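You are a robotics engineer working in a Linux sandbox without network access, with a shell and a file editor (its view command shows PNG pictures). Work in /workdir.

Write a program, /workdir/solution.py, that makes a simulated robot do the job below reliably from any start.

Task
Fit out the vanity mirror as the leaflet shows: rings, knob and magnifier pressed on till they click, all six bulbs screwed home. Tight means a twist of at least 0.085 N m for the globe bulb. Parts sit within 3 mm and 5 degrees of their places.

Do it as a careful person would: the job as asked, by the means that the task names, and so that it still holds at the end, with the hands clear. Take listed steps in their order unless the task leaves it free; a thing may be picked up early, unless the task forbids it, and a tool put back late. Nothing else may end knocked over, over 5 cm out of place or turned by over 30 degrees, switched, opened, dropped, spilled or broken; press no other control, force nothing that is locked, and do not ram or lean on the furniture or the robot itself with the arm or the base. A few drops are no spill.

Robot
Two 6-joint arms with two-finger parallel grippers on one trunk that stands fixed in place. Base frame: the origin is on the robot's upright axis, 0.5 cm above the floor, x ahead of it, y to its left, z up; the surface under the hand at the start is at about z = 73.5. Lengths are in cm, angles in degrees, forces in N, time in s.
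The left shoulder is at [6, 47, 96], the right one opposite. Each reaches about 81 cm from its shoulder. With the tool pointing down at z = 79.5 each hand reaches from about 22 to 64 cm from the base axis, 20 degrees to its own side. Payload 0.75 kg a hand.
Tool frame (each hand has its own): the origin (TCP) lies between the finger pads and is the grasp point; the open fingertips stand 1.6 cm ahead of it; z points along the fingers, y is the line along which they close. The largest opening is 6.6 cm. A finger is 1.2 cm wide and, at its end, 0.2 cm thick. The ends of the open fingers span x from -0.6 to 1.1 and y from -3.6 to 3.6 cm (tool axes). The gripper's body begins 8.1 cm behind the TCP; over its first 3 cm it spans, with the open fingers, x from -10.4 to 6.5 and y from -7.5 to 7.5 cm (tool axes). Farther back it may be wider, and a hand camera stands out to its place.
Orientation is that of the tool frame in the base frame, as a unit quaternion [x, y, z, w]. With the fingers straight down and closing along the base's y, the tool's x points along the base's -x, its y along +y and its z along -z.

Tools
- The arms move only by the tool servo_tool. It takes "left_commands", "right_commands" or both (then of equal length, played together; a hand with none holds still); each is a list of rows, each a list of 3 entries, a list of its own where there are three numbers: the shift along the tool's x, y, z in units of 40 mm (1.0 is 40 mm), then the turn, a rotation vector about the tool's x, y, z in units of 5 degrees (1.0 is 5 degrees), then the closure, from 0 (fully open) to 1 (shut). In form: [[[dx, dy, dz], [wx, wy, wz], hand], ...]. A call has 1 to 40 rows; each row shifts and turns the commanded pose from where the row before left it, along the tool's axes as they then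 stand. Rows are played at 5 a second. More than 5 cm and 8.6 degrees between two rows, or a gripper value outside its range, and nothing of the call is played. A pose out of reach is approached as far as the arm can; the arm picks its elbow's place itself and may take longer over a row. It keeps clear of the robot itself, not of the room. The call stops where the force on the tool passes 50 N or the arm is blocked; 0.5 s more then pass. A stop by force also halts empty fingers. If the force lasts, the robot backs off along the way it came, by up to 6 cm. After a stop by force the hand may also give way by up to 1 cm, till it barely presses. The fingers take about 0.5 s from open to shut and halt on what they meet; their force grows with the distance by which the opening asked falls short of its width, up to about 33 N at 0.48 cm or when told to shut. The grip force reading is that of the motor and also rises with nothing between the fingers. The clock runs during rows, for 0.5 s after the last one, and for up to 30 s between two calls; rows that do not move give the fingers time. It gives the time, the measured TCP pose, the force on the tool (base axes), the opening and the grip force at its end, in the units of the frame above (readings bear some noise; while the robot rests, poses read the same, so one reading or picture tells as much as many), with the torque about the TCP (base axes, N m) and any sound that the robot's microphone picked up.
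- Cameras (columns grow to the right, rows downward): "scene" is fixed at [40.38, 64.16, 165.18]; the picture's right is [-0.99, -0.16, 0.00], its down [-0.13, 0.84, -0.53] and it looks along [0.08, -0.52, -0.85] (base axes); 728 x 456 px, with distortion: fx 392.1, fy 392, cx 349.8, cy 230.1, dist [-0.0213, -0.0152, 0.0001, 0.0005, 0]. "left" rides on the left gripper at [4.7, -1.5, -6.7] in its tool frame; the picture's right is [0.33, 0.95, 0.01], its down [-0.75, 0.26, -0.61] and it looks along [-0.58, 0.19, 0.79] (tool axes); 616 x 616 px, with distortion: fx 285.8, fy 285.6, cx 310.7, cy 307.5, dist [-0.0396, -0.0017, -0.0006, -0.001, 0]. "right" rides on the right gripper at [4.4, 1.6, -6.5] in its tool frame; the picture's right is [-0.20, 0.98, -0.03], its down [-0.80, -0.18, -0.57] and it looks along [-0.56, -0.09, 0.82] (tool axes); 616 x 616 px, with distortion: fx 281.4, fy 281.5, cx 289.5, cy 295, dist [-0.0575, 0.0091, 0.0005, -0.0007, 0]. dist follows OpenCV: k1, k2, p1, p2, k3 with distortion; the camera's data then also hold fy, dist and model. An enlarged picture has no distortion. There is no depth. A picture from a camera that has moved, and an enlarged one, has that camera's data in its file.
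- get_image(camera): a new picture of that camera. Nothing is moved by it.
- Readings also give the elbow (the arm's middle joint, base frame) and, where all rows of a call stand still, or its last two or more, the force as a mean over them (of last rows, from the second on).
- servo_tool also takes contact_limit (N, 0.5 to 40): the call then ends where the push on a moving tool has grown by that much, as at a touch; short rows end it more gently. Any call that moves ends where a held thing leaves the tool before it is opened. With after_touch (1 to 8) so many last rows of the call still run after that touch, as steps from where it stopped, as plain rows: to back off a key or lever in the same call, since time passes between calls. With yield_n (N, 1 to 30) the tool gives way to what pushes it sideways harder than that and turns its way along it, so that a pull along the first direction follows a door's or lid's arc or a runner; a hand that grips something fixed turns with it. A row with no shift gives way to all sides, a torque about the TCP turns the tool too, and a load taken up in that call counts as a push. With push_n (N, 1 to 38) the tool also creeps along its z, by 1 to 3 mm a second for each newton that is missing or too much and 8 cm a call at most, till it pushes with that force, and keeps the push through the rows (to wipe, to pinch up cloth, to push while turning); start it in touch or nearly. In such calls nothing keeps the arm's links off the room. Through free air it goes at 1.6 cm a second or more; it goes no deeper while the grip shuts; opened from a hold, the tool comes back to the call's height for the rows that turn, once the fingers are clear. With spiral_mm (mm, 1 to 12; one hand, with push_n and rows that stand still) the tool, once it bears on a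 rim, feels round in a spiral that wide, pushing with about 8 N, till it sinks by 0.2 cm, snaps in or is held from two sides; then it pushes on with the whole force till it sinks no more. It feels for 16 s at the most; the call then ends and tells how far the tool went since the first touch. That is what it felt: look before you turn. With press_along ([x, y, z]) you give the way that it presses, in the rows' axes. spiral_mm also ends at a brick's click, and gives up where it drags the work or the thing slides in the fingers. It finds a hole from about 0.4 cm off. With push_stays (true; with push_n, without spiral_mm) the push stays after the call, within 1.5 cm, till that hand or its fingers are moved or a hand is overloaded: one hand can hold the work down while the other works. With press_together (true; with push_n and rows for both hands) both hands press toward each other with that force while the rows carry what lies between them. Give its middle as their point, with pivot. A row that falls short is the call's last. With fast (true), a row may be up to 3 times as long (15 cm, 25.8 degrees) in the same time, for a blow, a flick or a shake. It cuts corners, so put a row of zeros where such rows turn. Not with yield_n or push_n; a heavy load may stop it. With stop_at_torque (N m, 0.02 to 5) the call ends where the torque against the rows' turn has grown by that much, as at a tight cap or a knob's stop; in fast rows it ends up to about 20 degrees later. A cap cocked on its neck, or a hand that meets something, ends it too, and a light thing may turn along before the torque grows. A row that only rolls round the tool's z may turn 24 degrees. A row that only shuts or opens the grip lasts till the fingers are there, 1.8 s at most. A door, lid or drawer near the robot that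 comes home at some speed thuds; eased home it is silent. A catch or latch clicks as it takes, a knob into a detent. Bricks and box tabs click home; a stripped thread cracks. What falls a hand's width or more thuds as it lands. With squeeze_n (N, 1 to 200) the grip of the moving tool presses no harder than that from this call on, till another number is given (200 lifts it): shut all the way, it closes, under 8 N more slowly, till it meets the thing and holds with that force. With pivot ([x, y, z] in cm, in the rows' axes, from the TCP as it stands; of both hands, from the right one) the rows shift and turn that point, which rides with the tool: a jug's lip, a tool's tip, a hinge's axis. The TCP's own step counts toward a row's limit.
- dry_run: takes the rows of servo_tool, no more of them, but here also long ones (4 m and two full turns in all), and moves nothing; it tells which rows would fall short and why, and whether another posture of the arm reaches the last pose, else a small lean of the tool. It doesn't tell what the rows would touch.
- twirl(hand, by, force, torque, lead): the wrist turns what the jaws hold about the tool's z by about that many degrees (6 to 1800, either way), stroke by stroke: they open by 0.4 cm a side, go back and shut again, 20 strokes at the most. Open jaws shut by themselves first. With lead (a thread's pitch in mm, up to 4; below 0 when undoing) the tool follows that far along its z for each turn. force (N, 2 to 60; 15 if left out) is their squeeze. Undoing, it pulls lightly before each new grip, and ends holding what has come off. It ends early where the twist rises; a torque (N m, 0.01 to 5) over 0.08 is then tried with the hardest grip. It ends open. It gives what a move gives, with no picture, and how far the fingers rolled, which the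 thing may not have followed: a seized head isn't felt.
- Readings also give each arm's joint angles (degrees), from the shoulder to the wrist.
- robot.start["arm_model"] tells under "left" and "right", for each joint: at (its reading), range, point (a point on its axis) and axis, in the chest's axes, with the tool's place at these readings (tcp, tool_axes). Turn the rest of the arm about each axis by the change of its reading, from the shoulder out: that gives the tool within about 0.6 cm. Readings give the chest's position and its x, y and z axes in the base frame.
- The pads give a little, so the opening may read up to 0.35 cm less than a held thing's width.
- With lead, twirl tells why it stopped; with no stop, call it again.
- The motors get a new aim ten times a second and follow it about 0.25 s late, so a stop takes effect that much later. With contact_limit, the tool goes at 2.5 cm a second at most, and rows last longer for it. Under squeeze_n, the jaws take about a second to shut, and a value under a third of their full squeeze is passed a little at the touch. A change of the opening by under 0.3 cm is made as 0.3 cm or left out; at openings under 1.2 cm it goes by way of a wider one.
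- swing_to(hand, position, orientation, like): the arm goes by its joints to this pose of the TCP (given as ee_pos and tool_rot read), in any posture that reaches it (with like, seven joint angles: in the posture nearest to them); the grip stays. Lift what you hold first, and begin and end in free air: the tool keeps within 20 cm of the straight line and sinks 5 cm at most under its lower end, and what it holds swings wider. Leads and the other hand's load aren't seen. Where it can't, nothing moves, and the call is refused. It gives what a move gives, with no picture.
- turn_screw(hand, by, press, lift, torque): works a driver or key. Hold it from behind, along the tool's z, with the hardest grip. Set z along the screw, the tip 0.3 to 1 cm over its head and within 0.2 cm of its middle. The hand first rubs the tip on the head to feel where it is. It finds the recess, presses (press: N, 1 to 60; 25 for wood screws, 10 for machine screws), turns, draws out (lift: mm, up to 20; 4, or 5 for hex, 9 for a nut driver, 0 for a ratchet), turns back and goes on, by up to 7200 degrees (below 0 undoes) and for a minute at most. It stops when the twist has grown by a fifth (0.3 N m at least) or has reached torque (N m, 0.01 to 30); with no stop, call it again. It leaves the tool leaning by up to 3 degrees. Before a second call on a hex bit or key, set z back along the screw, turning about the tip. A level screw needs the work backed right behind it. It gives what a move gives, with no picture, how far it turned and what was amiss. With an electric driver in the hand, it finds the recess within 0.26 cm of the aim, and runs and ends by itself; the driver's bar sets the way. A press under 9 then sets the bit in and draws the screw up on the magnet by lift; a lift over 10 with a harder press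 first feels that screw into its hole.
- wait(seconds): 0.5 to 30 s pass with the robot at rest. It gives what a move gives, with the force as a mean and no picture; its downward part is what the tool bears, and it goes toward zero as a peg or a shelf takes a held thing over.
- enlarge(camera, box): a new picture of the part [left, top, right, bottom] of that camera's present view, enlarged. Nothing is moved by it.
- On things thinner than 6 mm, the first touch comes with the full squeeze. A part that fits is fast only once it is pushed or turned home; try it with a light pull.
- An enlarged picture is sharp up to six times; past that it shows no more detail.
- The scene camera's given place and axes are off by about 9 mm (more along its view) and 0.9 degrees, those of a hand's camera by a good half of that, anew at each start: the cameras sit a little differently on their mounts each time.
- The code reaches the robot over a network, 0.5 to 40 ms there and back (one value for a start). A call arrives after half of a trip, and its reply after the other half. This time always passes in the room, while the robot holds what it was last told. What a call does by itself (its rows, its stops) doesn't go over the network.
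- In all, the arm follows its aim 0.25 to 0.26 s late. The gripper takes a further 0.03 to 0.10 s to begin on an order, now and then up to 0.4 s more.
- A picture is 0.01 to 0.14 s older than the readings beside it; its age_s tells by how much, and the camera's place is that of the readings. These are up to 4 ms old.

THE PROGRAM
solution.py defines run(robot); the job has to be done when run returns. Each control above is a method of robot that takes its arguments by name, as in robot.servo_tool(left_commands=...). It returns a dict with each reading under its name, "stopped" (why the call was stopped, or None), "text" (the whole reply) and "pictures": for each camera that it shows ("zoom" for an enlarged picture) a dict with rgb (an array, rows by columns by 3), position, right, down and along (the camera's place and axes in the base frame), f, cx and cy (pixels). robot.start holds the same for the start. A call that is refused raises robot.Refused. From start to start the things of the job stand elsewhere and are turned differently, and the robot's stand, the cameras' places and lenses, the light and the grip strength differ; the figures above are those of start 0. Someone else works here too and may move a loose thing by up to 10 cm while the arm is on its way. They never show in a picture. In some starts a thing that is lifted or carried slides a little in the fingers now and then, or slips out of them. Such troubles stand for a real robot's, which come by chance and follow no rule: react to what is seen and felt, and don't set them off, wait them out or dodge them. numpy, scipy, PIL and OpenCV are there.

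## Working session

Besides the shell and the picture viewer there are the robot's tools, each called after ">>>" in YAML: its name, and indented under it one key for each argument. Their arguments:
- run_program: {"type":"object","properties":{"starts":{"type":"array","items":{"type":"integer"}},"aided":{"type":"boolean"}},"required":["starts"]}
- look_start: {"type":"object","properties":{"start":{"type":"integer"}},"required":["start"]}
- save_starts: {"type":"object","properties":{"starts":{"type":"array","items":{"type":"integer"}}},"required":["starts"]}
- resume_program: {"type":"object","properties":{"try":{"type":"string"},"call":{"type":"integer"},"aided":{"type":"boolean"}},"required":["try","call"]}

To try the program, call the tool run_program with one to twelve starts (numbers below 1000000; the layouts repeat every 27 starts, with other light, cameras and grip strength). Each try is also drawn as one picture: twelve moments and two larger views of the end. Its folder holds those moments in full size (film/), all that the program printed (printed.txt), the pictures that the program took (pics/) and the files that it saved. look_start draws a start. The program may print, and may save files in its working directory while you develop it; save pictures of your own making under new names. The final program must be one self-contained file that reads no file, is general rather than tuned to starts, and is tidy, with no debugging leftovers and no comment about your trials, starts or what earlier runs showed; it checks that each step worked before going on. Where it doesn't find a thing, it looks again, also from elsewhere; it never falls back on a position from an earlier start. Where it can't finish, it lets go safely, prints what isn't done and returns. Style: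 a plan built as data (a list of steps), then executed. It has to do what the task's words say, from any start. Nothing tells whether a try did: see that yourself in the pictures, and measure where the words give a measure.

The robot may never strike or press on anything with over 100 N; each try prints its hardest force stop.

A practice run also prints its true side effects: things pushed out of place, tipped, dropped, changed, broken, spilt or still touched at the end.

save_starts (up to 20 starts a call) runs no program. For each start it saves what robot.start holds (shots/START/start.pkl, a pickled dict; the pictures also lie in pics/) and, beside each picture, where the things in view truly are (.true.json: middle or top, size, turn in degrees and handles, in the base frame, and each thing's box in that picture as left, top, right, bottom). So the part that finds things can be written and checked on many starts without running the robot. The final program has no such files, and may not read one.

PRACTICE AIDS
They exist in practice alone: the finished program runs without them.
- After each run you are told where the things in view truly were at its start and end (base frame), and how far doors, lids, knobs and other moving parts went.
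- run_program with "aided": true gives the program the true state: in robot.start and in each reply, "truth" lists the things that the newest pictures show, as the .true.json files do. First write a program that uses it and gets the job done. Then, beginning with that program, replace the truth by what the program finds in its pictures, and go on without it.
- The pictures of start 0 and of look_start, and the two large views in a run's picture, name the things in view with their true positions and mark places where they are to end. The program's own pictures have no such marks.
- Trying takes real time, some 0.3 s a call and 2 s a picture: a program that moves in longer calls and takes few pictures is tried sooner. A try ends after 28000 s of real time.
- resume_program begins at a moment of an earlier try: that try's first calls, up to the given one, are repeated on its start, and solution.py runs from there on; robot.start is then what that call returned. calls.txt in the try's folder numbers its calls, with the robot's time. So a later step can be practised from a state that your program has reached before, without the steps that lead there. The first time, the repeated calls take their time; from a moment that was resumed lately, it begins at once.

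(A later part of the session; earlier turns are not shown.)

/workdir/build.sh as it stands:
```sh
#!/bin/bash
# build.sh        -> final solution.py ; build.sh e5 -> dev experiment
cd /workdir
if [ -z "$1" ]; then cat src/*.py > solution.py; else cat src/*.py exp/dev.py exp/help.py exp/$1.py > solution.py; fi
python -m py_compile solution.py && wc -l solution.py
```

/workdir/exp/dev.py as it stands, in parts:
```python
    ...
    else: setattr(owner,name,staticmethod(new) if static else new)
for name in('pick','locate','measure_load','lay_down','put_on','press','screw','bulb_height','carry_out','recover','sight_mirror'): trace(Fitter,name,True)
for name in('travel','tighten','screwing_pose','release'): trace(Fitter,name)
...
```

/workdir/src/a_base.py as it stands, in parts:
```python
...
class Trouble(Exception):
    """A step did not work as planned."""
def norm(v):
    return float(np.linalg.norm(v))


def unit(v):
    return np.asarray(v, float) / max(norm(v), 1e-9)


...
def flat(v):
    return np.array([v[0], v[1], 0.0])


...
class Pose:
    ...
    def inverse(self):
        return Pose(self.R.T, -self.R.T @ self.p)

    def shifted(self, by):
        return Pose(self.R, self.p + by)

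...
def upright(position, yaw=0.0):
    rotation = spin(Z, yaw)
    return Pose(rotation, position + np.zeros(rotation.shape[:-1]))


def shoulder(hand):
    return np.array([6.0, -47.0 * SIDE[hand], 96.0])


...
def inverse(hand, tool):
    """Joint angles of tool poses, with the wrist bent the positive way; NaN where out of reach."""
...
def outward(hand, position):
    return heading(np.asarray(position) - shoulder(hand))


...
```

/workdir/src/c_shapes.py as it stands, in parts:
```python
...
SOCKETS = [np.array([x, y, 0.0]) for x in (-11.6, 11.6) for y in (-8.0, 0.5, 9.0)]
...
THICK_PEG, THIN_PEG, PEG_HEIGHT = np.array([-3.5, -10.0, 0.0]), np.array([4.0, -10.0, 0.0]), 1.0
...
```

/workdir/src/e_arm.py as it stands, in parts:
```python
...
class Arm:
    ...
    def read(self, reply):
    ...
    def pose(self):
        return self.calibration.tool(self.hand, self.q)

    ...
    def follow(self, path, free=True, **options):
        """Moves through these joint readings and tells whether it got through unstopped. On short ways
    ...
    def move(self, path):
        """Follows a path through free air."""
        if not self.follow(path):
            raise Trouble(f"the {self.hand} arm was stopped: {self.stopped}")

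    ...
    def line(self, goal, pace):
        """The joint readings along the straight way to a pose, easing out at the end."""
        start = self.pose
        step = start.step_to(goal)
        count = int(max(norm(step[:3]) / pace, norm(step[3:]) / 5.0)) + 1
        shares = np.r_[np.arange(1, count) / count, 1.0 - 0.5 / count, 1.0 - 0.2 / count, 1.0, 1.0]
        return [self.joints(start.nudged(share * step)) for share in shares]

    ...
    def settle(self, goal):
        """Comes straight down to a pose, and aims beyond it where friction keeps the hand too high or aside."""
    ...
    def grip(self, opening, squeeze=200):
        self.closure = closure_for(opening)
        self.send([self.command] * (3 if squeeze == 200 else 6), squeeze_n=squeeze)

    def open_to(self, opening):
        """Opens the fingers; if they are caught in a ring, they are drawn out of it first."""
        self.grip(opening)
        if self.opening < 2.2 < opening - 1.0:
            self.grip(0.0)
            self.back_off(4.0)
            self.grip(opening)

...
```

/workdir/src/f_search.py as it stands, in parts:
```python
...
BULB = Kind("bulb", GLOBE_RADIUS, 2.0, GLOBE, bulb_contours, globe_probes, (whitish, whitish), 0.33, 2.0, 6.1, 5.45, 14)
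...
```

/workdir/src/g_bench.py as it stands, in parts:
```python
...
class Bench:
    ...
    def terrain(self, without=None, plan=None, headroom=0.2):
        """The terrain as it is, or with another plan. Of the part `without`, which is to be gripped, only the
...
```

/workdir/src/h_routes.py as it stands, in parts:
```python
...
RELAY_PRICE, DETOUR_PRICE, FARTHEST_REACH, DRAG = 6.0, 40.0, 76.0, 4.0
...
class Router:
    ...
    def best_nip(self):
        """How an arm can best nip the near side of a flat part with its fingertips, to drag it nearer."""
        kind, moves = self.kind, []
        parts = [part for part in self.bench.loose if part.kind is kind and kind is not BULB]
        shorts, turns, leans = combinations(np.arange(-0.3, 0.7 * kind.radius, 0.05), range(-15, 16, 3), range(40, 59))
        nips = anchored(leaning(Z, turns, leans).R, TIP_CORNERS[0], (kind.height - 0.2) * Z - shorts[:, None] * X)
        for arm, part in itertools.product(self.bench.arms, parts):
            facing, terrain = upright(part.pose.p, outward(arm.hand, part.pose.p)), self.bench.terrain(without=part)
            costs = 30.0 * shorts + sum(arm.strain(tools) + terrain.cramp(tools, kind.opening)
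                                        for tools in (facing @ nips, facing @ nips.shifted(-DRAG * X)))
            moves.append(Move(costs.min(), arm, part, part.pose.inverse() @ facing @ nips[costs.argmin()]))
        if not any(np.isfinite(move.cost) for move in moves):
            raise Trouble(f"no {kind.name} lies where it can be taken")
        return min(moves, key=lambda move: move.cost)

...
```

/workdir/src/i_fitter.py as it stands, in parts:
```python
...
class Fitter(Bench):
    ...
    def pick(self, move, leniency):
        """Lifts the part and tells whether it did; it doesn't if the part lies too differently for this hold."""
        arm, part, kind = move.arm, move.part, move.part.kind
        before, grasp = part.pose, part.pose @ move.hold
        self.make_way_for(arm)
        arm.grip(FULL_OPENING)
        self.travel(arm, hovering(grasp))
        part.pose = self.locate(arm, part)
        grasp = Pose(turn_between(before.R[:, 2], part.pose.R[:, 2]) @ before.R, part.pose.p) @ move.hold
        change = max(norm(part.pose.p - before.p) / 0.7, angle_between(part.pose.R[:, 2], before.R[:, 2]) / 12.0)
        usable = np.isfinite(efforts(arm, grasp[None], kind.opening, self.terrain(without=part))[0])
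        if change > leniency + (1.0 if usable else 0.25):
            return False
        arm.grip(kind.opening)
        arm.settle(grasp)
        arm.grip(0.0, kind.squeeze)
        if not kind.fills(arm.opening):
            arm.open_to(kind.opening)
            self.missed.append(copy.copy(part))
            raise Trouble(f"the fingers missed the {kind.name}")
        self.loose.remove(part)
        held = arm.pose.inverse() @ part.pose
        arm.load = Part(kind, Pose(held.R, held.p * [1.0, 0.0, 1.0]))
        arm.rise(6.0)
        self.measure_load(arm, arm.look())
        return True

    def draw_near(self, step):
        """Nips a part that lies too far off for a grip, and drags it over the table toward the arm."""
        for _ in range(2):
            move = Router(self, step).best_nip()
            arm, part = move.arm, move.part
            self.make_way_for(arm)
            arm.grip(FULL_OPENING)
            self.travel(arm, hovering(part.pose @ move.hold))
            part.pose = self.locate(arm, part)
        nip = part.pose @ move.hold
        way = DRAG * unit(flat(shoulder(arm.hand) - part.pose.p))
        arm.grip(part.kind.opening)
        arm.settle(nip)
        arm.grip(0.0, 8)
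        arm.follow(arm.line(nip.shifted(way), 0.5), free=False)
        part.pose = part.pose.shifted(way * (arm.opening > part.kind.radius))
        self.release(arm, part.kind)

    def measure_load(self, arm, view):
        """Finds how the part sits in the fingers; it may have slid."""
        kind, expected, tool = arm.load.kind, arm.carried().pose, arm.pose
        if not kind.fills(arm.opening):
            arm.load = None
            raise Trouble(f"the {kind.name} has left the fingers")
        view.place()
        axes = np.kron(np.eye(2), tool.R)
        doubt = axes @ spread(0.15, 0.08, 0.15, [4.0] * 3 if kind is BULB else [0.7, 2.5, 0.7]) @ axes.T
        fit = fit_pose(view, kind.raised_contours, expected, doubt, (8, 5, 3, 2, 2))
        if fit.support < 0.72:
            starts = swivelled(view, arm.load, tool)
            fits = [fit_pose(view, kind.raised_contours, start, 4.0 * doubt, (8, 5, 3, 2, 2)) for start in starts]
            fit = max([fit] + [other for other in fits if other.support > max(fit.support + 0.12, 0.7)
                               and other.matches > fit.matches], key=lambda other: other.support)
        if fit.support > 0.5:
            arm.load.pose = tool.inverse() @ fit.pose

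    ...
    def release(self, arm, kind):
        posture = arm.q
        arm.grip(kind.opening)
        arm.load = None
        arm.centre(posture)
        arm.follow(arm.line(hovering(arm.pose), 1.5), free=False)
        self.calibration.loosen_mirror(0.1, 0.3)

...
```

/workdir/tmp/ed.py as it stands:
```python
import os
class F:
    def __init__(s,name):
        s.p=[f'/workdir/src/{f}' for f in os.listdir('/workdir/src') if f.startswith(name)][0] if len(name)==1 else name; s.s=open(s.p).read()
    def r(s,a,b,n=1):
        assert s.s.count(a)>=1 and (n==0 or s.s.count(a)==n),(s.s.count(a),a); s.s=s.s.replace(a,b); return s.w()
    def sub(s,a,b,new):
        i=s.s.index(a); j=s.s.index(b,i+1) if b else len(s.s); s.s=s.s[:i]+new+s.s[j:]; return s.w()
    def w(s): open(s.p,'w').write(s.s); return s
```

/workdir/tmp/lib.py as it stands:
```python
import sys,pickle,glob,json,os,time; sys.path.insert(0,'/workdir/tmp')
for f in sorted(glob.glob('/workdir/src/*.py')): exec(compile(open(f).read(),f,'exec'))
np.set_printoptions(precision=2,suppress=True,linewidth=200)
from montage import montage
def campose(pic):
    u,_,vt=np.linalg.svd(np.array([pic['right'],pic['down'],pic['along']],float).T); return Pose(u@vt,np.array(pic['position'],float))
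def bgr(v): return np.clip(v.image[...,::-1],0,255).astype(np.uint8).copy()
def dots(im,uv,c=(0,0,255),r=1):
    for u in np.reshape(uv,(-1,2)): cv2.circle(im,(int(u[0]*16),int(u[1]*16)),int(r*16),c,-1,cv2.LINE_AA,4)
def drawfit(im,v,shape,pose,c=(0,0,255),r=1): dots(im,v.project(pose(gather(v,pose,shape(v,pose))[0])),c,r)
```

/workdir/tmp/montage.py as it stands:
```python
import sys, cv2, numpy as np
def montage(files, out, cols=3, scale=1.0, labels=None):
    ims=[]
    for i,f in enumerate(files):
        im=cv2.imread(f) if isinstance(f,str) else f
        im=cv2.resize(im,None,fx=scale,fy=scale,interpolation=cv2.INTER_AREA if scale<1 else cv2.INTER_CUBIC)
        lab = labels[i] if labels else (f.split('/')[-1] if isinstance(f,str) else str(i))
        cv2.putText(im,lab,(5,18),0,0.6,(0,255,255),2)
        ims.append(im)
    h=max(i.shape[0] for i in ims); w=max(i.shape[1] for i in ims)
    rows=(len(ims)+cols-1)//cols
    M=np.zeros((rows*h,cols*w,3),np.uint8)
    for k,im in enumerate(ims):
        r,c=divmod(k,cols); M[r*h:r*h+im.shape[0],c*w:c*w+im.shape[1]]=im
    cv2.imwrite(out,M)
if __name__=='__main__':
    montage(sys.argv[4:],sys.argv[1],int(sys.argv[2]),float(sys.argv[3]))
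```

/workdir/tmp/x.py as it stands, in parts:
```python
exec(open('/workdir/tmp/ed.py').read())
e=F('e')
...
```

>>> resume_program:
  try: "052_start397"
  call: 171
  aided: true

```text
start 397: the program ran to its end; ended at 344 s after 62 calls; force stops 0; side effects: none; picture: runs/055_start397/film.png
truly, at the start (base frame, cm): vanity mirror middle [47.6, 1.3, 76.6], turned -95.0 degrees; trim ring middle [40.3, -26.7, 75.2], turned 39.0 degrees; trim ring middle [50.6, -34.1, 75.2], turned -4.0 degrees; trim ring middle [53.1, -18.4, 75.2], turned -68.0 degrees; trim ring middle [35.1, -20.4, 75.2], turned 36.0 degrees; trim ring middle [41.3, -16.9, 75.2], turned -161.0 degrees; trim ring middle [57.6, -36.5, 75.2], turned 97.0 degrees; globe bulb middle [35.4, 23.4, 76.1], turned -158.0 degrees; globe bulb middle [35.9, 45.4, 76.1], turned -150.0 degrees; globe bulb middle [66.4, 12.5, 76.1], turned 175.0 degrees; globe bulb middle [62.4, 33.2, 76.0], turned 48.0 degrees; globe bulb middle [56.1, 42.0, 76.1], turned -91.0 degrees; globe bulb middle [65.7, 22.3, 76.1], turned -112.0 degrees; dimmer knob middle [70.7, -28.5, 75.4], turned -82.0 degrees; magnifying mirror middle [38.7, -39.2, 75.3], turned -58.0 degrees; bulb rack middle [49.0, 30.8, 75.6], turned -93.0 degrees
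truly, at the end (base frame, cm): vanity mirror middle [47.6, 1.3, 76.6], turned -95.0 degrees; trim ring middle [40.3, -26.7, 75.2], turned 39.0 degrees; trim ring middle [50.6, -34.1, 75.2], turned -4.0 degrees; trim ring middle [53.1, -18.4, 75.2], turned -68.0 degrees; trim ring middle [35.1, -20.4, 75.2], turned 36.0 degrees; trim ring middle [41.3, -16.9, 75.2], turned -161.0 degrees; trim ring middle [57.6, -36.5, 75.2], turned 97.0 degrees; globe bulb middle [35.4, 23.4, 76.1], turned -158.0 degrees; globe bulb middle [35.9, 45.4, 76.1], turned -150.0 degrees; globe bulb middle [66.4, 12.5, 76.1], turned 175.0 degrees; globe bulb middle [56.1, 42.0, 76.1], turned -91.0 degrees; globe bulb middle [65.7, 22.3, 76.1], turned -112.0 degrees; dimmer knob middle [37.3, -1.7, 78.0], turned -122.0 degrees; magnifying mirror middle [38.7, -39.2, 75.3], turned -58.0 degrees; bulb rack middle [49.0, 30.8, 75.6], turned -93.0 degrees
True
calls 120 pics 8 t 344 cpu 2
```

>>> resume_program:
  try: "038_start332"
  call: 450
  aided: true

```text
start 332: the program ran to its end; ended at 761 s after 62 calls; force stops 0; side effects: none; picture: runs/056_start332/film.png
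truly, at the start (base frame, cm): vanity mirror middle [45.7, 7.4, 76.9], turned -87.0 degrees; trim ring middle [69.3, -22.5, 75.5], turned 160.0 degrees; trim ring middle [50.0, -16.1, 75.5], turned 26.0 degrees; trim ring middle [37.2, -13.8, 75.5], turned 145.0 degrees; trim ring middle [63.8, -19.9, 75.5], turned -163.0 degrees; trim ring middle [46.0, -30.9, 75.5], turned 158.0 degrees; trim ring middle [32.7, -27.9, 75.5], turned -20.0 degrees; globe bulb middle [68.5, 33.5, 76.4], turned 12.0 degrees; globe bulb middle [29.6, 27.3, 76.4], turned 115.0 degrees; globe bulb middle [35.3, 52.4, 76.3], turned 87.0 degrees; globe bulb middle [58.6, 47.4, 76.4], turned -69.0 degrees; globe bulb middle [31.1, 38.5, 76.4], turned -8.0 degrees; globe bulb middle [29.5, 43.9, 76.4], turned 137.0 degrees; dimmer knob middle [28.3, 5.5, 75.7], turned -116.0 degrees; magnifying mirror middle [64.1, 6.6, 75.6], turned -77.0 degrees; bulb rack middle [44.1, 35.9, 75.9], turned -89.0 degrees
truly, at the end (base frame, cm): vanity mirror middle [45.6, 7.4, 76.9], turned -87.0 degrees; trim ring middle [37.0, 18.6, 78.1], turned 173.0 degrees; trim ring middle [46.8, -4.1, 78.1], turned -77.0 degrees; trim ring middle [55.3, -3.6, 78.1], turned 11.0 degrees; trim ring middle [45.5, 19.0, 78.1], turned -88.0 degrees; trim ring middle [38.3, -4.6, 78.1], turned 10.0 degrees; trim ring middle [54.0, 19.5, 78.1], turned -170.0 degrees; globe bulb middle [35.3, 52.4, 76.3], turned 87.0 degrees; globe bulb middle [31.1, 38.5, 76.4], turned -8.0 degrees; globe bulb middle [29.5, 43.9, 76.4], turned 137.0 degrees; dimmer knob middle [35.9, 2.9, 78.3], turned -102.0 degrees; magnifying mirror middle [35.5, 10.4, 78.2], turned -2.0 degrees; bulb rack middle [44.1, 35.9, 75.9], turned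 -89.0 degrees
True
calls 512 pics 8 t 761 cpu 4
```

```bash
cd /workdir && python - <<'E'
exec(open('/workdir/tmp/ed.py').read())
F('h').r('''        """How an arm can best nip the near side of a flat part with its fingertips, to drag it nearer."""
        kind, moves = self.kind, []
        parts = [part for part in self.bench.loose if part.kind is kind and kind is not BULB]
''','''        """How an arm can best nip the near side of a flat part on the table, to drag it nearer."""
        bench, kind, moves = self.bench, self.kind, []
        parts = [part for part in bench.loose if part.kind is kind and part.pose.p[2] < bench.table + 1.0]
''').r("itertools.product(self.bench.arms, parts)","itertools.product(bench.arms, parts)").r("outward(arm.hand, part.pose.p)), self.bench.terrain(without=part)","outward(arm.hand, part.pose.p)), bench.terrain(without=part)")
F('i').sub('        nip = part.pose @ move.hold\n','    def measure_load','''        kind, nip, way = part.kind, part.pose @ move.hold, DRAG * unit(flat(shoulder(arm.hand) - part.pose.p))
        arm.grip(kind.opening)
        arm.settle(nip)
        arm.grip(0.0, 8)
        if arm.opening < kind.radius:
            self.give_up_on(arm, part)
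        arm.follow(arm.line(nip.shifted(way), 0.5), free=False)
        part.pose = part.pose.shifted(way)
        self.release(arm, kind)

    def give_up_on(self, arm, part):
        arm.open_to(part.kind.opening)
        self.missed.append(copy.copy(part))
        raise Trouble(f"the fingers missed the {part.kind.name}")

''').r('''            arm.open_to(kind.opening)
            self.missed.append(copy.copy(part))
            raise Trouble(f"the fingers missed the {kind.name}")
''','''            self.give_up_on(arm, part)
''')
F('/workdir/exp/dev.py').r("'pick','locate',","'pick','draw_near','locate',")
E
./build.sh empty; grep -n "def best_nip" -A16 src/h_routes.py; grep -n "def pick" -A52 src/i_fitter.py
```

```text
2227 solution.py
134:    def best_nip(self):
135-        """How an arm can best nip the near side of a flat part on the table, to drag it nearer."""
136-        bench, kind, moves = self.bench, self.kind, []
137-        parts = [part for part in bench.loose if part.kind is kind and part.pose.p[2] < bench.table + 1.0]
138-        shorts, turns, leans = combinations(np.arange(-0.3, 0.7 * kind.radius, 0.05), range(-15, 16, 3), range(40, 59))
139-        nips = anchored(leaning(Z, turns, leans).R, TIP_CORNERS[0], (kind.height - 0.2) * Z - shorts[:, None] * X)
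140-        for arm, part in itertools.product(bench.arms, parts):
141-            facing, terrain = upright(part.pose.p, outward(arm.hand, part.pose.p)), bench.terrain(without=part)
142-            costs = 30.0 * shorts + sum(arm.strain(tools) + terrain.cramp(tools, kind.opening)
143-                                        for tools in (facing @ nips, facing @ nips.shifted(-DRAG * X)))
144-            moves.append(Move(costs.min(), arm, part, part.pose.inverse() @ facing @ nips[costs.argmin()]))
145-        if not any(np.isfinite(move.cost) for move in moves):
146-            raise Trouble(f"no {kind.name} lies where it can be taken")
147-        return min(moves, key=lambda move: move.cost)
148-
149-    def moves(self, parts):
150-        picks, moves = [pick for part in parts for pick in self.picks_of(part)], []
109:    def pick(self, move, leniency):
110-        """Lifts the part and tells whether it did; it doesn't if the part lies too differently for this hold."""
111-        arm, part, kind = move.arm, move.part, move.part.kind
112-        before, grasp = part.pose, part.pose @ move.hold
113-        self.make_way_for(arm)
114-        arm.grip(FULL_OPENING)
115-        self.travel(arm, hovering(grasp))
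116-        part.pose = self.locate(arm, part)
117-        grasp = Pose(turn_between(before.R[:, 2], part.pose.R[:, 2]) @ before.R, part.pose.p) @ move.hold
118-        change = max(norm(part.pose.p - before.p) / 0.7, angle_between(part.pose.R[:, 2], before.R[:, 2]) / 12.0)
119-        usable = np.isfinite(efforts(arm, grasp[None], kind.opening, self.terrain(without=part))[0])
120-        if change > leniency + (1.0 if usable else 0.25):
121-            return False
122-        arm.grip(kind.opening)
123-        arm.settle(grasp)
124-        arm.grip(0.0, kind.squeeze)
125-        if not kind.fills(arm.opening):
126-            self.give_up_on(arm, part)
127-        self.loose.remove(part)
128-        held = arm.pose.inverse() @ part.pose
129-        arm.load = Part(kind, Pose(held.R, held.p * [1.0, 0.0, 1.0]))
130-        arm.rise(6.0)
131-        self.measure_load(arm, arm.look())
132-        return True
133-
134-    def draw_near(self, step):
135-        """Nips a part that lies too far off for a grip, and drags it over the table toward the arm."""
136-        for _ in range(2):
137-            move = Router(self, step).best_nip()
138-            arm, part = move.arm, move.part
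139-            self.make_way_for(arm)
140-            arm.grip(FULL_OPENING)
141-            self.travel(arm, hovering(part.pose @ move.hold))
142-            part.pose = self.locate(arm, part)
143-        kind, nip, way = part.kind, part.pose @ move.hold, DRAG * unit(flat(shoulder(arm.hand) - part.pose.p))
144-        arm.grip(kind.opening)
145-        arm.settle(nip)
146-        arm.grip(0.0, 8)
147-        if arm.opening < kind.radius:
148-            self.give_up_on(arm, part)
149-        arm.follow(arm.line(nip.shifted(way), 0.5), free=False)
150-        part.pose = part.pose.shifted(way)
151-        self.release(arm, kind)
152-
153-    def give_up_on(self, arm, part):
154-        arm.open_to(part.kind.opening)
155-        self.missed.append(copy.copy(part))
156-        raise Trouble(f"the fingers missed the {part.kind.name}")
157-
158-    def measure_load(self, arm, view):
159-        """Finds how the part sits in the fingers; it may have slid."""
160-        kind, expected, tool = arm.load.kind, arm.carried().pose, arm.pose
161-        if not kind.fills(arm.opening):
```

>>> run_program:
  starts: [399,400,401,402,403,404,405,406,407,408,409,410]
  aided: true

```text
start 399: the program ran to its end; ended at 2626 s after 1422 calls; force stops 0; side effects: none; picture: runs/057_start399/film.png
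truly, at the start (base frame, cm): vanity mirror middle [50.9, -2.1, 75.8], turned -8.0 degrees; trim ring middle [30.8, -22.7, 74.4], turned 22.0 degrees; trim ring middle [45.2, -36.7, 74.4], turned 76.0 degrees; trim ring middle [61.4, -27.3, 74.4], turned 29.0 degrees; trim ring middle [51.5, -42.6, 74.4], turned 95.0 degrees; trim ring middle [67.7, -35.6, 74.4], turned -56.0 degrees; trim ring middle [34.8, -39.8, 74.4], turned 6.0 degrees; globe bulb middle [63.0, 31.7, 75.4], turned 69.0 degrees; globe bulb middle [35.6, 32.8, 75.4], turned -23.0 degrees; globe bulb middle [64.6, 20.3, 75.4], turned 53.0 degrees; globe bulb middle [58.9, 16.8, 75.4], turned -86.0 degrees; globe bulb middle [56.6, 40.2, 75.4], turned -87.0 degrees; globe bulb middle [32.0, 20.4, 75.4], turned 92.0 degrees; dimmer knob middle [40.1, -27.8, 74.6], turned -58.0 degrees; magnifying mirror middle [55.3, -26.7, 74.5], turned 105.0 degrees; bulb rack middle [49.0, 25.8, 74.8], turned -96.0 degrees
truly, at the end (base frame, cm): vanity mirror middle [50.2, -3.1, 75.8], turned -16.0 degrees; trim ring middle [61.5, -5.8, 77.0], turned -135.0 degrees; trim ring middle [63.8, 2.4, 77.0], turned 36.0 degrees; trim ring middle [39.2, 0.6, 77.0], turned -143.0 degrees; trim ring middle [59.2, -14.0, 77.0], turned -29.0 degrees; trim ring middle [41.5, 8.8, 77.0], turned -19.0 degrees; trim ring middle [36.9, -7.6, 77.0], turned -78.0 degrees; globe bulb middle [36.9, -7.6, 79.6], turned 88.0 degrees; globe bulb middle [63.8, 2.4, 79.6], turned 44.0 degrees; globe bulb middle [39.2, 0.6, 79.6], turned 138.0 degrees; globe bulb middle [41.5, 8.8, 79.6], turned -31.0 degrees; globe bulb middle [61.5, -5.8, 79.6], turned 55.0 degrees; globe bulb middle [59.2, -14.0, 79.6], turned 173.0 degrees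; dimmer knob middle [51.3, -13.8, 77.2], turned 55.0 degrees; magnifying mirror middle [44.1, -11.7, 77.1], turned 111.0 degrees; bulb rack middle [48.8, 25.9, 74.8], turned -96.0 degrees
The mirror is fitted out.
calls 1422 pics 155 t 2626 cpu 59

start 400: the program ran to its end; ended at 1714 s after 963 calls; force stops 0; side effects: none; picture: runs/057_start400/film.png
truly, at the start (base frame, cm): vanity mirror middle [43.3, -4.1, 75.7], turned -179.0 degrees; trim ring middle [48.5, -21.4, 74.3], turned 25.0 degrees; trim ring middle [35.5, -44.3, 74.3], turned -169.0 degrees; trim ring middle [66.1, -16.2, 74.3], turned -170.0 degrees; trim ring middle [58.5, -39.7, 74.3], turned 5.0 degrees; trim ring middle [43.6, -31.4, 74.3], turned -151.0 degrees; trim ring middle [32.1, -32.4, 74.3], turned 69.0 degrees; globe bulb middle [64.2, 33.9, 75.2], turned 40.0 degrees; globe bulb middle [64.3, 22.8, 75.2], turned 24.0 degrees; globe bulb middle [36.9, 35.6, 75.2], turned 130.0 degrees; globe bulb middle [64.0, -4.9, 75.2], turned -162.0 degrees; globe bulb middle [63.7, 10.1, 75.2], turned 73.0 degrees; dimmer knob middle [39.5, -24.8, 74.5], turned 47.0 degrees; magnifying mirror middle [54.9, -29.5, 74.4], turned -165.0 degrees; bulb rack middle [46.0, 24.2, 74.7], turned -89.0 degrees
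truly, at the end (base frame, cm): vanity mirror middle [41.8, -4.3, 75.7], turned 176.0 degrees; trim ring middle [29.6, -12.5, 76.9], turned -26.0 degrees; trim ring middle [53.9, 2.9, 76.9], turned -8.0 degrees; trim ring middle [30.7, 4.5, 76.9], turned 129.0 degrees; trim ring middle [52.7, -14.0, 76.9], turned 46.0 degrees; trim ring middle [53.3, -5.5, 76.9], turned 89.0 degrees; trim ring middle [30.2, -4.0, 76.9], turned -117.0 degrees; globe bulb middle [53.9, 2.9, 79.5], turned 15.0 degrees; globe bulb middle [30.2, -4.0, 79.5], turned -19.0 degrees; globe bulb middle [29.6, -12.5, 79.5], turned -1.0 degrees; globe bulb middle [53.3, -5.5, 79.5], turned 68.0 degrees; globe bulb middle [52.7, -14.0, 79.5], turned -168.0 degrees; globe bulb middle [30.7, 4.5, 79.5], turned -30.0 degrees; dimmer knob middle [38.4, 6.0, 77.1], turned -137.0 degrees; magnifying mirror middle [45.9, 5.5, 77.0], turned 85.0 degrees; bulb rack middle [46.0, 24.2, 74.7], turned -89.0 degrees
The mirror is fitted out.
calls 963 pics 152 t 1714 cpu 56

start 401: the program ran to its end; ended at 2395 s after 1352 calls; force stops 0; side effects: none; picture: runs/057_start401/film.png
truly, at the start (base frame, cm): vanity mirror middle [48.3, 4.7, 75.7], turned -179.0 degrees; trim ring middle [65.6, -25.0, 74.2], turned 138.0 degrees; trim ring middle [50.1, -40.7, 74.2], turned -125.0 degrees; trim ring middle [52.1, -19.8, 74.2], turned 132.0 degrees; trim ring middle [43.5, -22.6, 74.2], turned -7.0 degrees; trim ring middle [71.0, -18.8, 74.2], turned 18.0 degrees; trim ring middle [60.6, -33.0, 74.2], turned 46.0 degrees; globe bulb middle [62.2, 26.0, 75.1], turned 55.0 degrees; globe bulb middle [45.1, 36.6, 76.5], turned 34.0 degrees; globe bulb middle [32.1, 31.6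, 75.1], turned -97.0 degrees; globe bulb middle [44.5, 25.7, 77.3], turned 160.0 degrees; globe bulb middle [35.9, 37.9, 75.2], turned 149.0 degrees; globe bulb middle [62.5, 35.2, 75.2], turned 32.0 degrees; dimmer knob middle [46.2, -32.4, 74.4], turned -95.0 degrees; magnifying mirror middle [57.8, -25.4, 74.3], turned -33.0 degrees; bulb rack middle [44.8, 29.2, 74.6], turned -94.0 degrees
truly, at the end (base frame, cm): vanity mirror middle [47.7, 4.7, 75.7], turned 176.0 degrees; trim ring middle [36.1, 5.0, 76.8], turned 178.0 degrees; trim ring middle [58.7, -5.1, 76.8], turned 50.0 degrees; trim ring middle [59.8, 11.9, 76.8], turned 105.0 degrees; trim ring middle [59.3, 3.4, 76.8], turned -26.0 degrees; trim ring middle [36.7, 13.4, 76.8], turned 29.0 degrees; trim ring middle [35.5, -3.5, 76.8], turned -160.0 degrees; globe bulb middle [59.8, 11.9, 79.5], turned 11.0 degrees; globe bulb middle [36.7, 13.4, 79.5], turned 27.0 degrees; globe bulb middle [35.5, -3.5, 79.5], turned 86.0 degrees; globe bulb middle [36.1, 5.0, 79.5], turned 116.0 degrees; globe bulb middle [59.3, 3.4, 79.5], turned 27.0 degrees; dimmer knob middle [44.4, 14.9, 77.1], turned -114.0 degrees; magnifying mirror middle [51.9, 14.4, 76.9], turned -126.0 degrees; bulb rack middle [44.9, 29.2, 74.6], turned -94.0 degrees
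Setback: the ring sits badly in the fingers
Setback: no bulb lies where it can be taken
The mirror is fitted out.
calls 1352 pics 210 t 2395 cpu 78

start 402: the program ran to its end; ended at 1713 s after 942 calls; force stops 0; side effects: none; picture: runs/057_start402/film.png
truly, at the start (base frame, cm): vanity mirror middle [45.7, -4.5, 76.8], turned -96.0 degrees; trim ring middle [62.1, -15.8, 75.3], turned -175.0 degrees; trim ring middle [50.8, -32.0, 75.3], turned -121.0 degrees; trim ring middle [43.2, -34.9, 75.3], turned 148.0 degrees; trim ring middle [36.5, -23.8, 75.3], turned -150.0 degrees; trim ring middle [55.0, -41.1, 75.3], turned 70.0 degrees; trim ring middle [35.4, -41.8, 75.3], turned -162.0 degrees; globe bulb middle [33.3, 22.2, 76.2], turned -53.0 degrees; globe bulb middle [62.6, 17.9, 76.2], turned 129.0 degrees; globe bulb middle [44.9, 36.9, 76.3], turned 103.0 degrees; globe bulb middle [37.0, 35.2, 76.3], turned -45.0 degrees; globe bulb middle [41.2, 13.7, 76.2], turned 107.0 degrees; globe bulb middle [60.3, 35.0, 76.3], turned 116.0 degrees; dimmer knob middle [41.6, -25.5, 75.5], turned -128.0 degrees; magnifying mirror middle [60.9, -24.4, 75.4], turned 109.0 degrees; bulb rack middle [48.0, 22.1, 75.7], turned -96.0 degrees
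truly, at the end (base frame, cm): vanity mirror middle [45.3, -4.4, 76.8], turned -96.0 degrees; trim ring middle [53.1, -16.9, 77.9], turned 180.0 degrees; trim ring middle [47.0, 7.1, 77.9], turned 59.0 degrees; trim ring middle [36.1, -15.1, 77.9], turned 154.0 degrees; trim ring middle [44.6, -16.0, 77.9], turned -118.0 degrees; trim ring middle [38.6, 8.0, 77.9], turned -28.0 degrees; trim ring middle [55.5, 6.2, 77.9], turned 110.0 degrees; globe bulb middle [55.5, 6.2, 80.5], turned 16.0 degrees; globe bulb middle [47.0, 7.1, 80.5], turned -28.0 degrees; globe bulb middle [44.6, -16.0, 80.5], turned 14.0 degrees; globe bulb middle [36.1, -15.1, 80.5], turned 59.0 degrees; globe bulb middle [38.6, 8.0, 80.5], turned -16.0 degrees; globe bulb middle [53.1, -16.9, 80.5], turned -154.0 degrees; dimmer knob middle [34.9, -7.3, 78.1], turned 154.0 degrees; magnifying mirror middle [35.7, 0.1, 78.0], turned -91.0 degrees; bulb rack middle [48.0, 22.1, 75.7], turned -96.0 degrees
The mirror is fitted out.
calls 942 pics 149 t 1713 cpu 66

start 403: the program ran to its end; ended at 1666 s after 921 calls; force stops 0; side effects: none; picture: runs/057_start403/film.png
truly, at the start (base frame, cm): vanity mirror middle [40.4, -5.3, 75.5], turned -96.0 degrees; trim ring middle [28.5, -30.4, 74.1], turned -8.0 degrees; trim ring middle [44.3, -31.1, 74.1], turned -152.0 degrees; trim ring middle [67.8, -24.5, 74.1], turned 77.0 degrees; trim ring middle [52.9, -34.0, 74.1], turned 2.0 degrees; trim ring middle [48.5, -38.6, 74.1], turned 32.0 degrees; trim ring middle [56.1, -25.2, 74.1], turned -147.0 degrees; globe bulb middle [30.5, 21.8, 75.0], turned -148.0 degrees; globe bulb middle [46.2, 28.3, 77.2], turned -1.0 degrees; globe bulb middle [73.0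, 31.3, 75.0], turned -53.0 degrees; globe bulb middle [62.6, 13.6, 75.0], turned -45.0 degrees; globe bulb middle [42.7, 39.7, 75.0], turned 76.0 degrees; globe bulb middle [50.9, 14.6, 75.0], turned -117.0 degrees; dimmer knob middle [34.2, -48.3, 74.3], turned -93.0 degrees; magnifying mirror middle [55.7, -41.7, 74.2], turned 21.0 degrees; bulb rack middle [46.6, 24.8, 74.5], turned -83.0 degrees
truly, at the end (base frame, cm): vanity mirror middle [40.3, -5.3, 75.5], turned -96.0 degrees; trim ring middle [42.0, 6.1, 76.7], turned -143.0 degrees; trim ring middle [39.5, -16.9, 76.7], turned -78.0 degrees; trim ring middle [33.5, 7.0, 76.7], turned 41.0 degrees; trim ring middle [31.1, -16.0, 76.7], turned 47.0 degrees; trim ring middle [50.4, 5.3, 76.7], turned -86.0 degrees; trim ring middle [48.0, -17.8, 76.7], turned 63.0 degrees; globe bulb middle [48.0, -17.8, 79.3], turned -151.0 degrees; globe bulb middle [39.5, -16.9, 79.3], turned 105.0 degrees; globe bulb middle [42.0, 6.1, 79.3], turned -45.0 degrees; globe bulb middle [33.5, 7.0, 79.3], turned -15.0 degrees; globe bulb middle [31.1, -16.0, 79.3], turned 13.0 degrees; globe bulb middle [50.4, 5.3, 79.3], turned 0.0 degrees; dimmer knob middle [29.9, -8.3, 76.9], turned -154.0 degrees; magnifying mirror middle [30.7, -0.8, 76.8], turned 21.0 degrees; bulb rack middle [46.6, 24.8, 74.5], turned -83.0 degrees
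The mirror is fitted out.
calls 921 pics 141 t 1666 cpu 55

start 404: the program ran to its end; ended at 1703 s after 952 calls; force stops 0; side effects: none; picture: runs/057_start404/film.png
truly, at the start (base frame, cm): vanity mirror middle [40.9, -5.1, 75.7], turned -100.0 degrees; trim ring middle [47.6, -48.1, 74.2], turned -49.0 degrees; trim ring middle [42.1, -40.9, 74.2], turned -41.0 degrees; trim ring middle [48.1, -34.4, 74.2], turned 124.0 degrees; trim ring middle [39.0, -30.5, 74.2], turned -153.0 degrees; trim ring middle [60.3, -41.4, 74.2], turned -171.0 degrees; trim ring middle [57.8, -16.3, 74.2], turned 44.0 degrees; globe bulb middle [58.1, 13.3, 75.2], turned -166.0 degrees; globe bulb middle [65.5, 20.6, 75.1], turned 150.0 degrees; globe bulb middle [60.3, -4.2, 75.2], turned -33.0 degrees; globe bulb middle [28.4, 22.3, 75.1], turned -6.0 degrees; globe bulb middle [57.6, 22.8, 75.2], turned -179.0 degrees; globe bulb middle [30.1, 30.4, 75.1], turned -131.0 degrees; dimmer knob middle [34.4, -39.9, 74.4], turned -167.0 degrees; magnifying mirror middle [39.1, -54.8, 74.3], turned 60.0 degrees; bulb rack middle [42.6, 19.5, 74.6], turned -92.0 degrees
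truly, at the end (base frame, cm): vanity mirror middle [40.4, -5.2, 75.7], turned -101.0 degrees; trim ring middle [51.5, 4.5, 76.8], turned -148.0 degrees; trim ring middle [30.3, -15.0, 76.8], turned -175.0 degrees; trim ring middle [38.6, -16.6, 76.8], turned -14.0 degrees; trim ring middle [47.0, -18.3, 76.8], turned 100.0 degrees; trim ring middle [43.1, 6.1, 76.8], turned -158.0 degrees; trim ring middle [34.8, 7.8, 76.8], turned 150.0 degrees; globe bulb middle [30.3, -15.0, 79.5], turned -15.0 degrees; globe bulb middle [34.8, 7.8, 79.5], turned -15.0 degrees; globe bulb middle [47.0, -18.3, 79.5], turned -137.0 degrees; globe bulb middle [51.5, 4.5, 79.5], turned 0.0 degrees; globe bulb middle [38.6, -16.6, 79.5], turned 44.0 degrees; globe bulb middle [43.1, 6.1, 79.5], turned -14.0 degrees; magnifying mirror middle [31.3, 0.2, 76.9], turned -16.0 degrees; bulb rack middle [42.6, 19.5, 74.6], turned -92.0 degrees
The mirror is fitted out.
calls 952 pics 147 t 1703 cpu 59

start 405: the program ran to its end; ended at 2002 s after 1160 calls; force stops 0; side effects: none; picture: runs/057_start405/film.png
truly, at the start (base frame, cm): vanity mirror middle [52.8, 6.6, 75.6], turned -102.0 degrees; trim ring middle [57.7, -17.8, 74.1], turned -90.0 degrees; trim ring middle [45.6, -36.5, 74.1], turned -11.0 degrees; trim ring middle [43.1, -25.7, 74.1], turned 157.0 degrees; trim ring middle [53.0, -21.4, 74.1], turned -124.0 degrees; trim ring middle [39.3, -32.5, 74.1], turned -60.0 degrees; trim ring middle [55.7, -27.3, 74.1], turned -63.0 degrees; globe bulb middle [72.7, 27.7, 75.0], turned 75.0 degrees; globe bulb middle [53.7, 43.7, 75.1], turned 165.0 degrees; globe bulb middle [64.1, 41.3, 75.7], turned -164.0 degrees; globe bulb middle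 [70.6, 37.9, 75.0], turned 17.0 degrees; globe bulb middle [46.1, 49.1, 75.0], turned 26.0 degrees; globe bulb middle [43.1, 36.6, 75.0], turned 136.0 degrees; dimmer knob middle [55.4, -37.0, 74.3], turned 28.0 degrees; magnifying mirror middle [63.7, -22.7, 74.2], turned 172.0 degrees; bulb rack middle [55.9, 32.2, 74.5], turned 86.0 degrees
truly, at the end (base frame, cm): vanity mirror middle [52.2, 6.7, 75.6], turned -102.0 degrees; trim ring middle [50.3, -4.8, 76.7], turned -53.0 degrees; trim ring middle [63.4, 16.2, 76.7], turned 143.0 degrees; trim ring middle [58.7, -6.5, 76.7], turned 23.0 degrees; trim ring middle [55.1, 17.9, 76.7], turned -21.0 degrees; trim ring middle [42.0, -3.0, 76.7], turned -119.0 degrees; trim ring middle [46.8, 19.7, 76.7], turned 88.0 degrees; globe bulb middle [46.8, 19.7, 79.3], turned -15.0 degrees; globe bulb middle [58.7, -6.5, 79.3], turned 151.0 degrees; globe bulb middle [63.4, 16.2, 79.3], turned 29.0 degrees; globe bulb middle [55.1, 17.9, 79.3], turned -15.0 degrees; globe bulb middle [50.3, -4.8, 79.3], turned 91.0 degrees; globe bulb middle [42.0, -3.0, 79.3], turned 92.0 degrees; dimmer knob middle [41.6, 4.8, 76.9], turned -122.0 degrees; magnifying mirror middle [43.2, 12.2, 76.8], turned -97.0 degrees; bulb rack middle [55.9, 32.2, 74.5], turned 86.0 degrees
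Setback: the magnifier is no longer where it was
The mirror is fitted out.
calls 1160 pics 184 t 2002 cpu 76

start 406: the program ran to its end; ended at 1920 s after 1048 calls; force stops 0; side effects: none; picture: runs/057_start406/film.png
truly, at the start (base frame, cm): 
truly, at the end (base frame, cm): vanity mirror middle [52.4, 1.6, 76.7], turned 84.0 degrees; trim ring middle [61.5, 12.4, 77.9], turned 84.0 degrees; trim ring middle [53.0, 13.2, 77.9], turned 49.0 degrees; trim ring middle [50.8, -9.8, 77.9], turned -47.0 degrees; trim ring middle [42.3, -9.0, 77.9], turned 65.0 degrees; trim ring middle [59.2, -10.7, 77.9], turned -152.0 degrees; trim ring middle [44.6, 14.1, 77.9], turned -95.0 degrees; globe bulb middle [50.8, -9.8, 80.5], turned 58.0 degrees; globe bulb middle [44.6, 14.1, 80.5], turned -15.0 degrees; globe bulb middle [53.0, 13.2, 80.5], turned -15.0 degrees; globe bulb middle [42.3, -9.0, 80.5], turned 88.0 degrees; globe bulb middle [61.5, 12.4, 80.5], turned -2.0 degrees; globe bulb middle [59.2, -10.7, 80.5], turned 162.0 degrees; dimmer knob middle [62.7, 4.7, 78.1], turned 50.0 degrees; magnifying mirror middle [62.0, -2.8, 78.0], turned 18.0 degrees; bulb rack middle [46.6, 31.2, 75.7], turned 89.0 degrees
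The mirror is fitted out.
calls 1048 pics 155 t 1920 cpu 62

start 407: the program ran to its end; ended at 1739 s after 996 calls; force stops 0; side effects: none; picture: runs/057_start407/film.png
truly, at the start (base frame, cm): vanity mirror middle [44.5, 5.1, 75.4], turned -96.0 degrees; trim ring middle [33.6, -28.3, 74.0], turned 1.0 degrees; trim ring middle [52.9, -20.6, 74.0], turned 144.0 degrees; trim ring middle [41.6, -22.2, 74.0], turned -48.0 degrees; trim ring middle [31.2, -23.0, 74.0], turned -98.0 degrees; trim ring middle [39.9, -32.8, 74.0], turned 118.0 degrees; trim ring middle [69.0, -24.3, 74.0], turned 109.0 degrees; globe bulb middle [30.9, 30.1, 74.9], turned 146.0 degrees; globe bulb middle [61.5, 49.0, 74.9], turned -34.0 degrees; globe bulb middle [38.5, 47.7, 74.8], turned -25.0 degrees; globe bulb middle [54.1, 23.7, 75.4], turned 11.0 degrees; globe bulb middle [62.5, 35.4, 74.8], turned 134.0 degrees; globe bulb middle [45.9, 24.7, 74.9], turned 125.0 degrees; dimmer knob middle [32.6, -12.9, 74.2], turned 141.0 degrees; magnifying mirror middle [53.6, -36.4, 74.1], turned 36.0 degrees; bulb rack middle [45.6, 33.9, 74.4], turned -95.0 degrees
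truly, at the end (base frame, cm): vanity mirror middle [43.6, 5.7, 75.4], turned -96.0 degrees; trim ring middle [45.3, 17.2, 76.6], turned 0.0 degrees; trim ring middle [51.3, -6.8, 76.6], turned -178.0 degrees; trim ring middle [53.8, 16.3, 76.6], turned -180.0 degrees; trim ring middle [42.9, -5.9, 76.6], turned -128.0 degrees; trim ring middle [34.4, -5.0, 76.6], turned 132.0 degrees; trim ring middle [36.8, 18.0, 76.6], turned -26.0 degrees; globe bulb middle [34.4, -5.0, 79.2], turned 106.0 degrees; globe bulb middle [51.3, -6.8, 79.2], turned 59.0 degrees; globe bulb middle [42.9, -5.9, 79.2], turned 87.0 degrees; globe bulb middle [36.8, 18.0, 79.2], turned -15.0 degrees; globe bulb middle [45.3, 17.2, 79.2], turned -29.0 degrees; globe bulb middle [53.8, 16.3, 79.2], turned 144.0 degrees; dimmer knob middle [33.2, 2.7, 76.8], turned 110.0 degrees; magnifying mirror middle [34.0, 10.2, 76.7], turned -130.0 degrees; bulb rack middle [45.6, 33.9, 74.4], turned -95.0 degrees
The mirror is fitted out.
calls 996 pics 162 t 1738 cpu 62

start 408: the simulator could not run this start; take another

start 409: the program ran to its end; ended at 1830 s after 1026 calls; force stops 0; side effects: none; picture: runs/057_start409/film.png
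truly, at the start (base frame, cm): vanity mirror middle [47.1, 2.8, 76.2], turned -87.0 degrees; trim ring middle [46.9, -30.6, 74.7], turned 22.0 degrees; trim ring middle [57.2, -27.4, 74.7], turned 124.0 degrees; trim ring middle [52.7, -38.5, 74.7], turned 117.0 degrees; trim ring middle [65.6, -32.5, 74.7], turned 66.0 degrees; trim ring middle [36.5, -38.5, 74.7], turned 114.0 degrees; trim ring middle [30.8, -14.4, 74.7], turned -14.0 degrees; globe bulb middle [60.8, 22.2, 75.7], turned 89.0 degrees; globe bulb middle [50.8, 22.7, 75.7], turned 85.0 degrees; globe bulb middle [64.9, 32.0, 75.7], turned -30.0 degrees; globe bulb middle [44.5, 40.1, 75.6], turned -161.0 degrees; globe bulb middle [66.5, 10.6, 75.6], turned -8.0 degrees; globe bulb middle [30.4, 29.7, 75.7], turned -170.0 degrees; dimmer knob middle [33.4, -21.8, 75.0], turned 163.0 degrees; magnifying mirror middle [46.9, -20.4, 74.8], turned -26.0 degrees; bulb rack middle [45.7, 30.8, 75.1], turned 93.0 degrees
truly, at the end (base frame, cm): vanity mirror middle [47.1, 2.8, 76.2], turned -88.0 degrees; trim ring middle [48.1, -8.7, 77.4], turned -68.0 degrees; trim ring middle [47.1, 14.4, 77.4], turned 166.0 degrees; trim ring middle [39.6, -9.1, 77.4], turned -90.0 degrees; trim ring middle [38.6, 14.1, 77.4], turned 134.0 degrees; trim ring middle [56.5, -8.4, 77.4], turned -24.0 degrees; trim ring middle [55.6, 14.8, 77.4], turned -9.0 degrees; globe bulb middle [38.6, 14.1, 80.0], turned 15.0 degrees; globe bulb middle [56.5, -8.4, 80.0], turned -180.0 degrees; globe bulb middle [47.1, 14.4, 80.0], turned 0.0 degrees; globe bulb middle [39.6, -9.1, 80.0], turned 73.0 degrees; globe bulb middle [48.1, -8.7, 80.0], turned 28.0 degrees; globe bulb middle [55.6, 14.8, 80.0], turned -8.0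 degrees; dimmer knob middle [37.2, -1.6, 77.6], turned -3.0 degrees; magnifying mirror middle [36.9, 5.9, 77.5], turned 5.0 degrees; bulb rack middle [45.7, 30.8, 75.1], turned 93.0 degrees
Setback: the right arm was stopped: stopped in row 7 (right hand): the held thing left the tool; the commanded pose is now the measured one
The mirror is fitted out.
calls 1026 pics 174 t 1830 cpu 70

start 410: the program ran to its end; ended at 1808 s after 1025 calls; force stops 0; side effects: none; picture: runs/057_start410/film.png
truly, at the start (base frame, cm): vanity mirror middle [43.3, 13.4, 77.0], turned 5.0 degrees; trim ring middle [56.1, -9.0, 75.5], turned 125.0 degrees; trim ring middle [49.4, -20.0, 75.5], turned -72.0 degrees; trim ring middle [43.6, -22.4, 75.5], turned 108.0 degrees; trim ring middle [39.5, -15.9, 75.5], turned -101.0 degrees; trim ring middle [56.8, -17.2, 75.5], turned 20.0 degrees; trim ring middle [62.6, -28.1, 75.5], turned 81.0 degrees; globe bulb middle [27.5, 37.0, 76.5], turned -155.0 degrees; globe bulb middle [29.2, 53.6, 76.5], turned 122.0 degrees; globe bulb middle [66.8, 38.6, 76.5], turned -124.0 degrees; globe bulb middle [37.1, 31.0, 76.5], turned -103.0 degrees; globe bulb middle [44.8, 53.6, 76.4], turned -49.0 degrees; globe bulb middle [64.9, 32.9, 76.5], turned 173.0 degrees; dimmer knob middle [46.6, -28.7, 75.7], turned -113.0 degrees; magnifying mirror middle [40.8, -4.6, 75.6], turned -50.0 degrees; bulb rack middle [42.6, 39.6, 75.9], turned -89.0 degrees
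truly, at the end (base frame, cm): vanity mirror middle [42.7, 14.0, 77.0], turned 5.0 degrees; trim ring middle [30.3, 21.9, 78.1], turned -23.0 degrees; trim ring middle [53.4, 24.1, 78.1], turned -140.0 degrees; trim ring middle [54.2, 15.6, 78.1], turned 113.0 degrees; trim ring middle [55.0, 7.2, 78.1], turned 31.0 degrees; trim ring middle [31.9, 5.0, 78.1], turned -111.0 degrees; trim ring middle [31.1, 13.5, 78.1], turned 127.0 degrees; globe bulb middle [31.1, 13.5, 80.8], turned -1.0 degrees; globe bulb middle [55.0, 7.2, 80.8], turned 122.0 degrees; globe bulb middle [53.4, 24.1, 80.8], turned -14.0 degrees; globe bulb middle [30.3, 21.9, 80.8], turned -32.0 degrees; globe bulb middle [31.9, 5.0, 80.8], turned -58.0 degrees; globe bulb middle [54.2, 15.6, 80.8], turned 2.0 degrees; dimmer knob middle [47.6, 4.5, 78.4], turned 53.0 degrees; magnifying mirror middle [40.2, 3.8, 78.2], turned 101.0 degrees; bulb rack middle [42.6, 39.6, 75.9], turned -89.0 degrees
Setback: the ring is no longer where it was
The mirror is fitted out.
calls 1025 pics 173 t 1808 cpu 73
```

```bash
cd /workdir; cp -r src bak/src_ctx10b; cat > tmp/ok.py <<'E'
# ok.py RUNPREFIX: last logged truth of every seat, in the mirror's frame
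NOSHOW=1
exec(open('/workdir/tmp/lib.py').read())
import gc
for d in sorted(glob.glob(f'/workdir/runs/{sys.argv[1]}*')):
    if not os.path.exists(d+'/log.pkl'): continue
    L=pickle.load(open(d+'/log.pkl','rb')); seen={}
    seats=[('knob',THIN_PEG),('magnif',THICK_PEG)]+[('ring',s) for s in SOCKETS]+[('globe',s) for s in SOCKETS]
    for e in L:
        T=e.get('r',{}).get('truth') or []; m=[t for t in T if t['name']=='vanity mirror']
        if not m: continue
        M=upright(np.array(m[0]['centre']),m[0]['yaw']).inverse()
        for k,(n,s) in enumerate(seats):
            for t in T:
                p=M(t['centre'])
                if n in t['name'] and norm(flat(p-s))<1.5: seen[k]=(norm(flat(p-s)),p[2],t.get('tilt',0))
    print(d.split('/')[-1],len(seen),'off %.2f'%max(v[0] for v in seen.values()),'tilt',max(v[2] for v in seen.values()),'z',' '.join('%.1f'%seen[k][1] for k in sorted(seen)),flush=True)
    del L; gc.collect()
E
python tmp/ok.py 057; rm -rf runs/0[12]*/pics runs/03[0-7]*/pics; du -sh runs
```

```text
057_start399 14 off 0.06 tilt 0 z 1.4 1.3 1.2 1.2 1.2 1.2 1.2 1.2 3.8 3.8 3.8 3.8 3.8 3.8
057_start400 14 off 0.12 tilt 0 z 1.4 1.3 1.2 1.2 1.2 1.2 1.2 1.2 3.8 3.8 3.8 3.8 3.8 3.8
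057_start401 14 off 0.09 tilt 0 z 1.4 1.2 1.1 1.1 1.1 1.1 1.1 1.1 3.8 3.8 3.8 3.8 3.8 3.8
057_start402 14 off 0.07 tilt 0 z 1.3 1.2 1.1 1.1 1.1 1.1 1.1 1.1 3.7 3.7 3.7 3.7 3.7 3.7
057_start403 14 off 0.09 tilt 0 z 1.4 1.3 1.2 1.2 1.2 1.2 1.2 1.2 3.8 3.8 3.8 3.8 3.8 3.8
057_start404 14 off 0.12 tilt 0 z 1.4 1.2 1.1 1.1 1.1 1.1 1.1 1.1 3.8 3.8 3.8 3.8 3.8 3.8
057_start405 14 off 0.11 tilt 0 z 1.3 1.2 1.1 1.1 1.1 1.1 1.1 1.1 3.7 3.7 3.7 3.7 3.7 3.7
057_start406 14 off 0.18 tilt 0 z 1.4 1.3 1.2 1.2 1.2 1.2 1.2 1.2 3.8 3.8 3.8 3.8 3.8 3.8
057_start407 14 off 0.09 tilt 0 z 1.4 1.3 1.2 1.2 1.2 1.2 1.2 1.2 3.8 3.8 3.8 3.8 3.8 3.8
057_start409 14 off 0.13 tilt 0 z 1.4 1.3 1.2 1.2 1.2 1.2 1.2 1.2 3.8 3.8 3.8 3.8 3.8 3.8
057_start410 14 off 0.17 tilt 0 z 1.4 1.2 1.1 1.1 1.1 1.1 1.1 1.1 3.8 3.8 3.8 3.8 3.8 3.8
12G	runs
```

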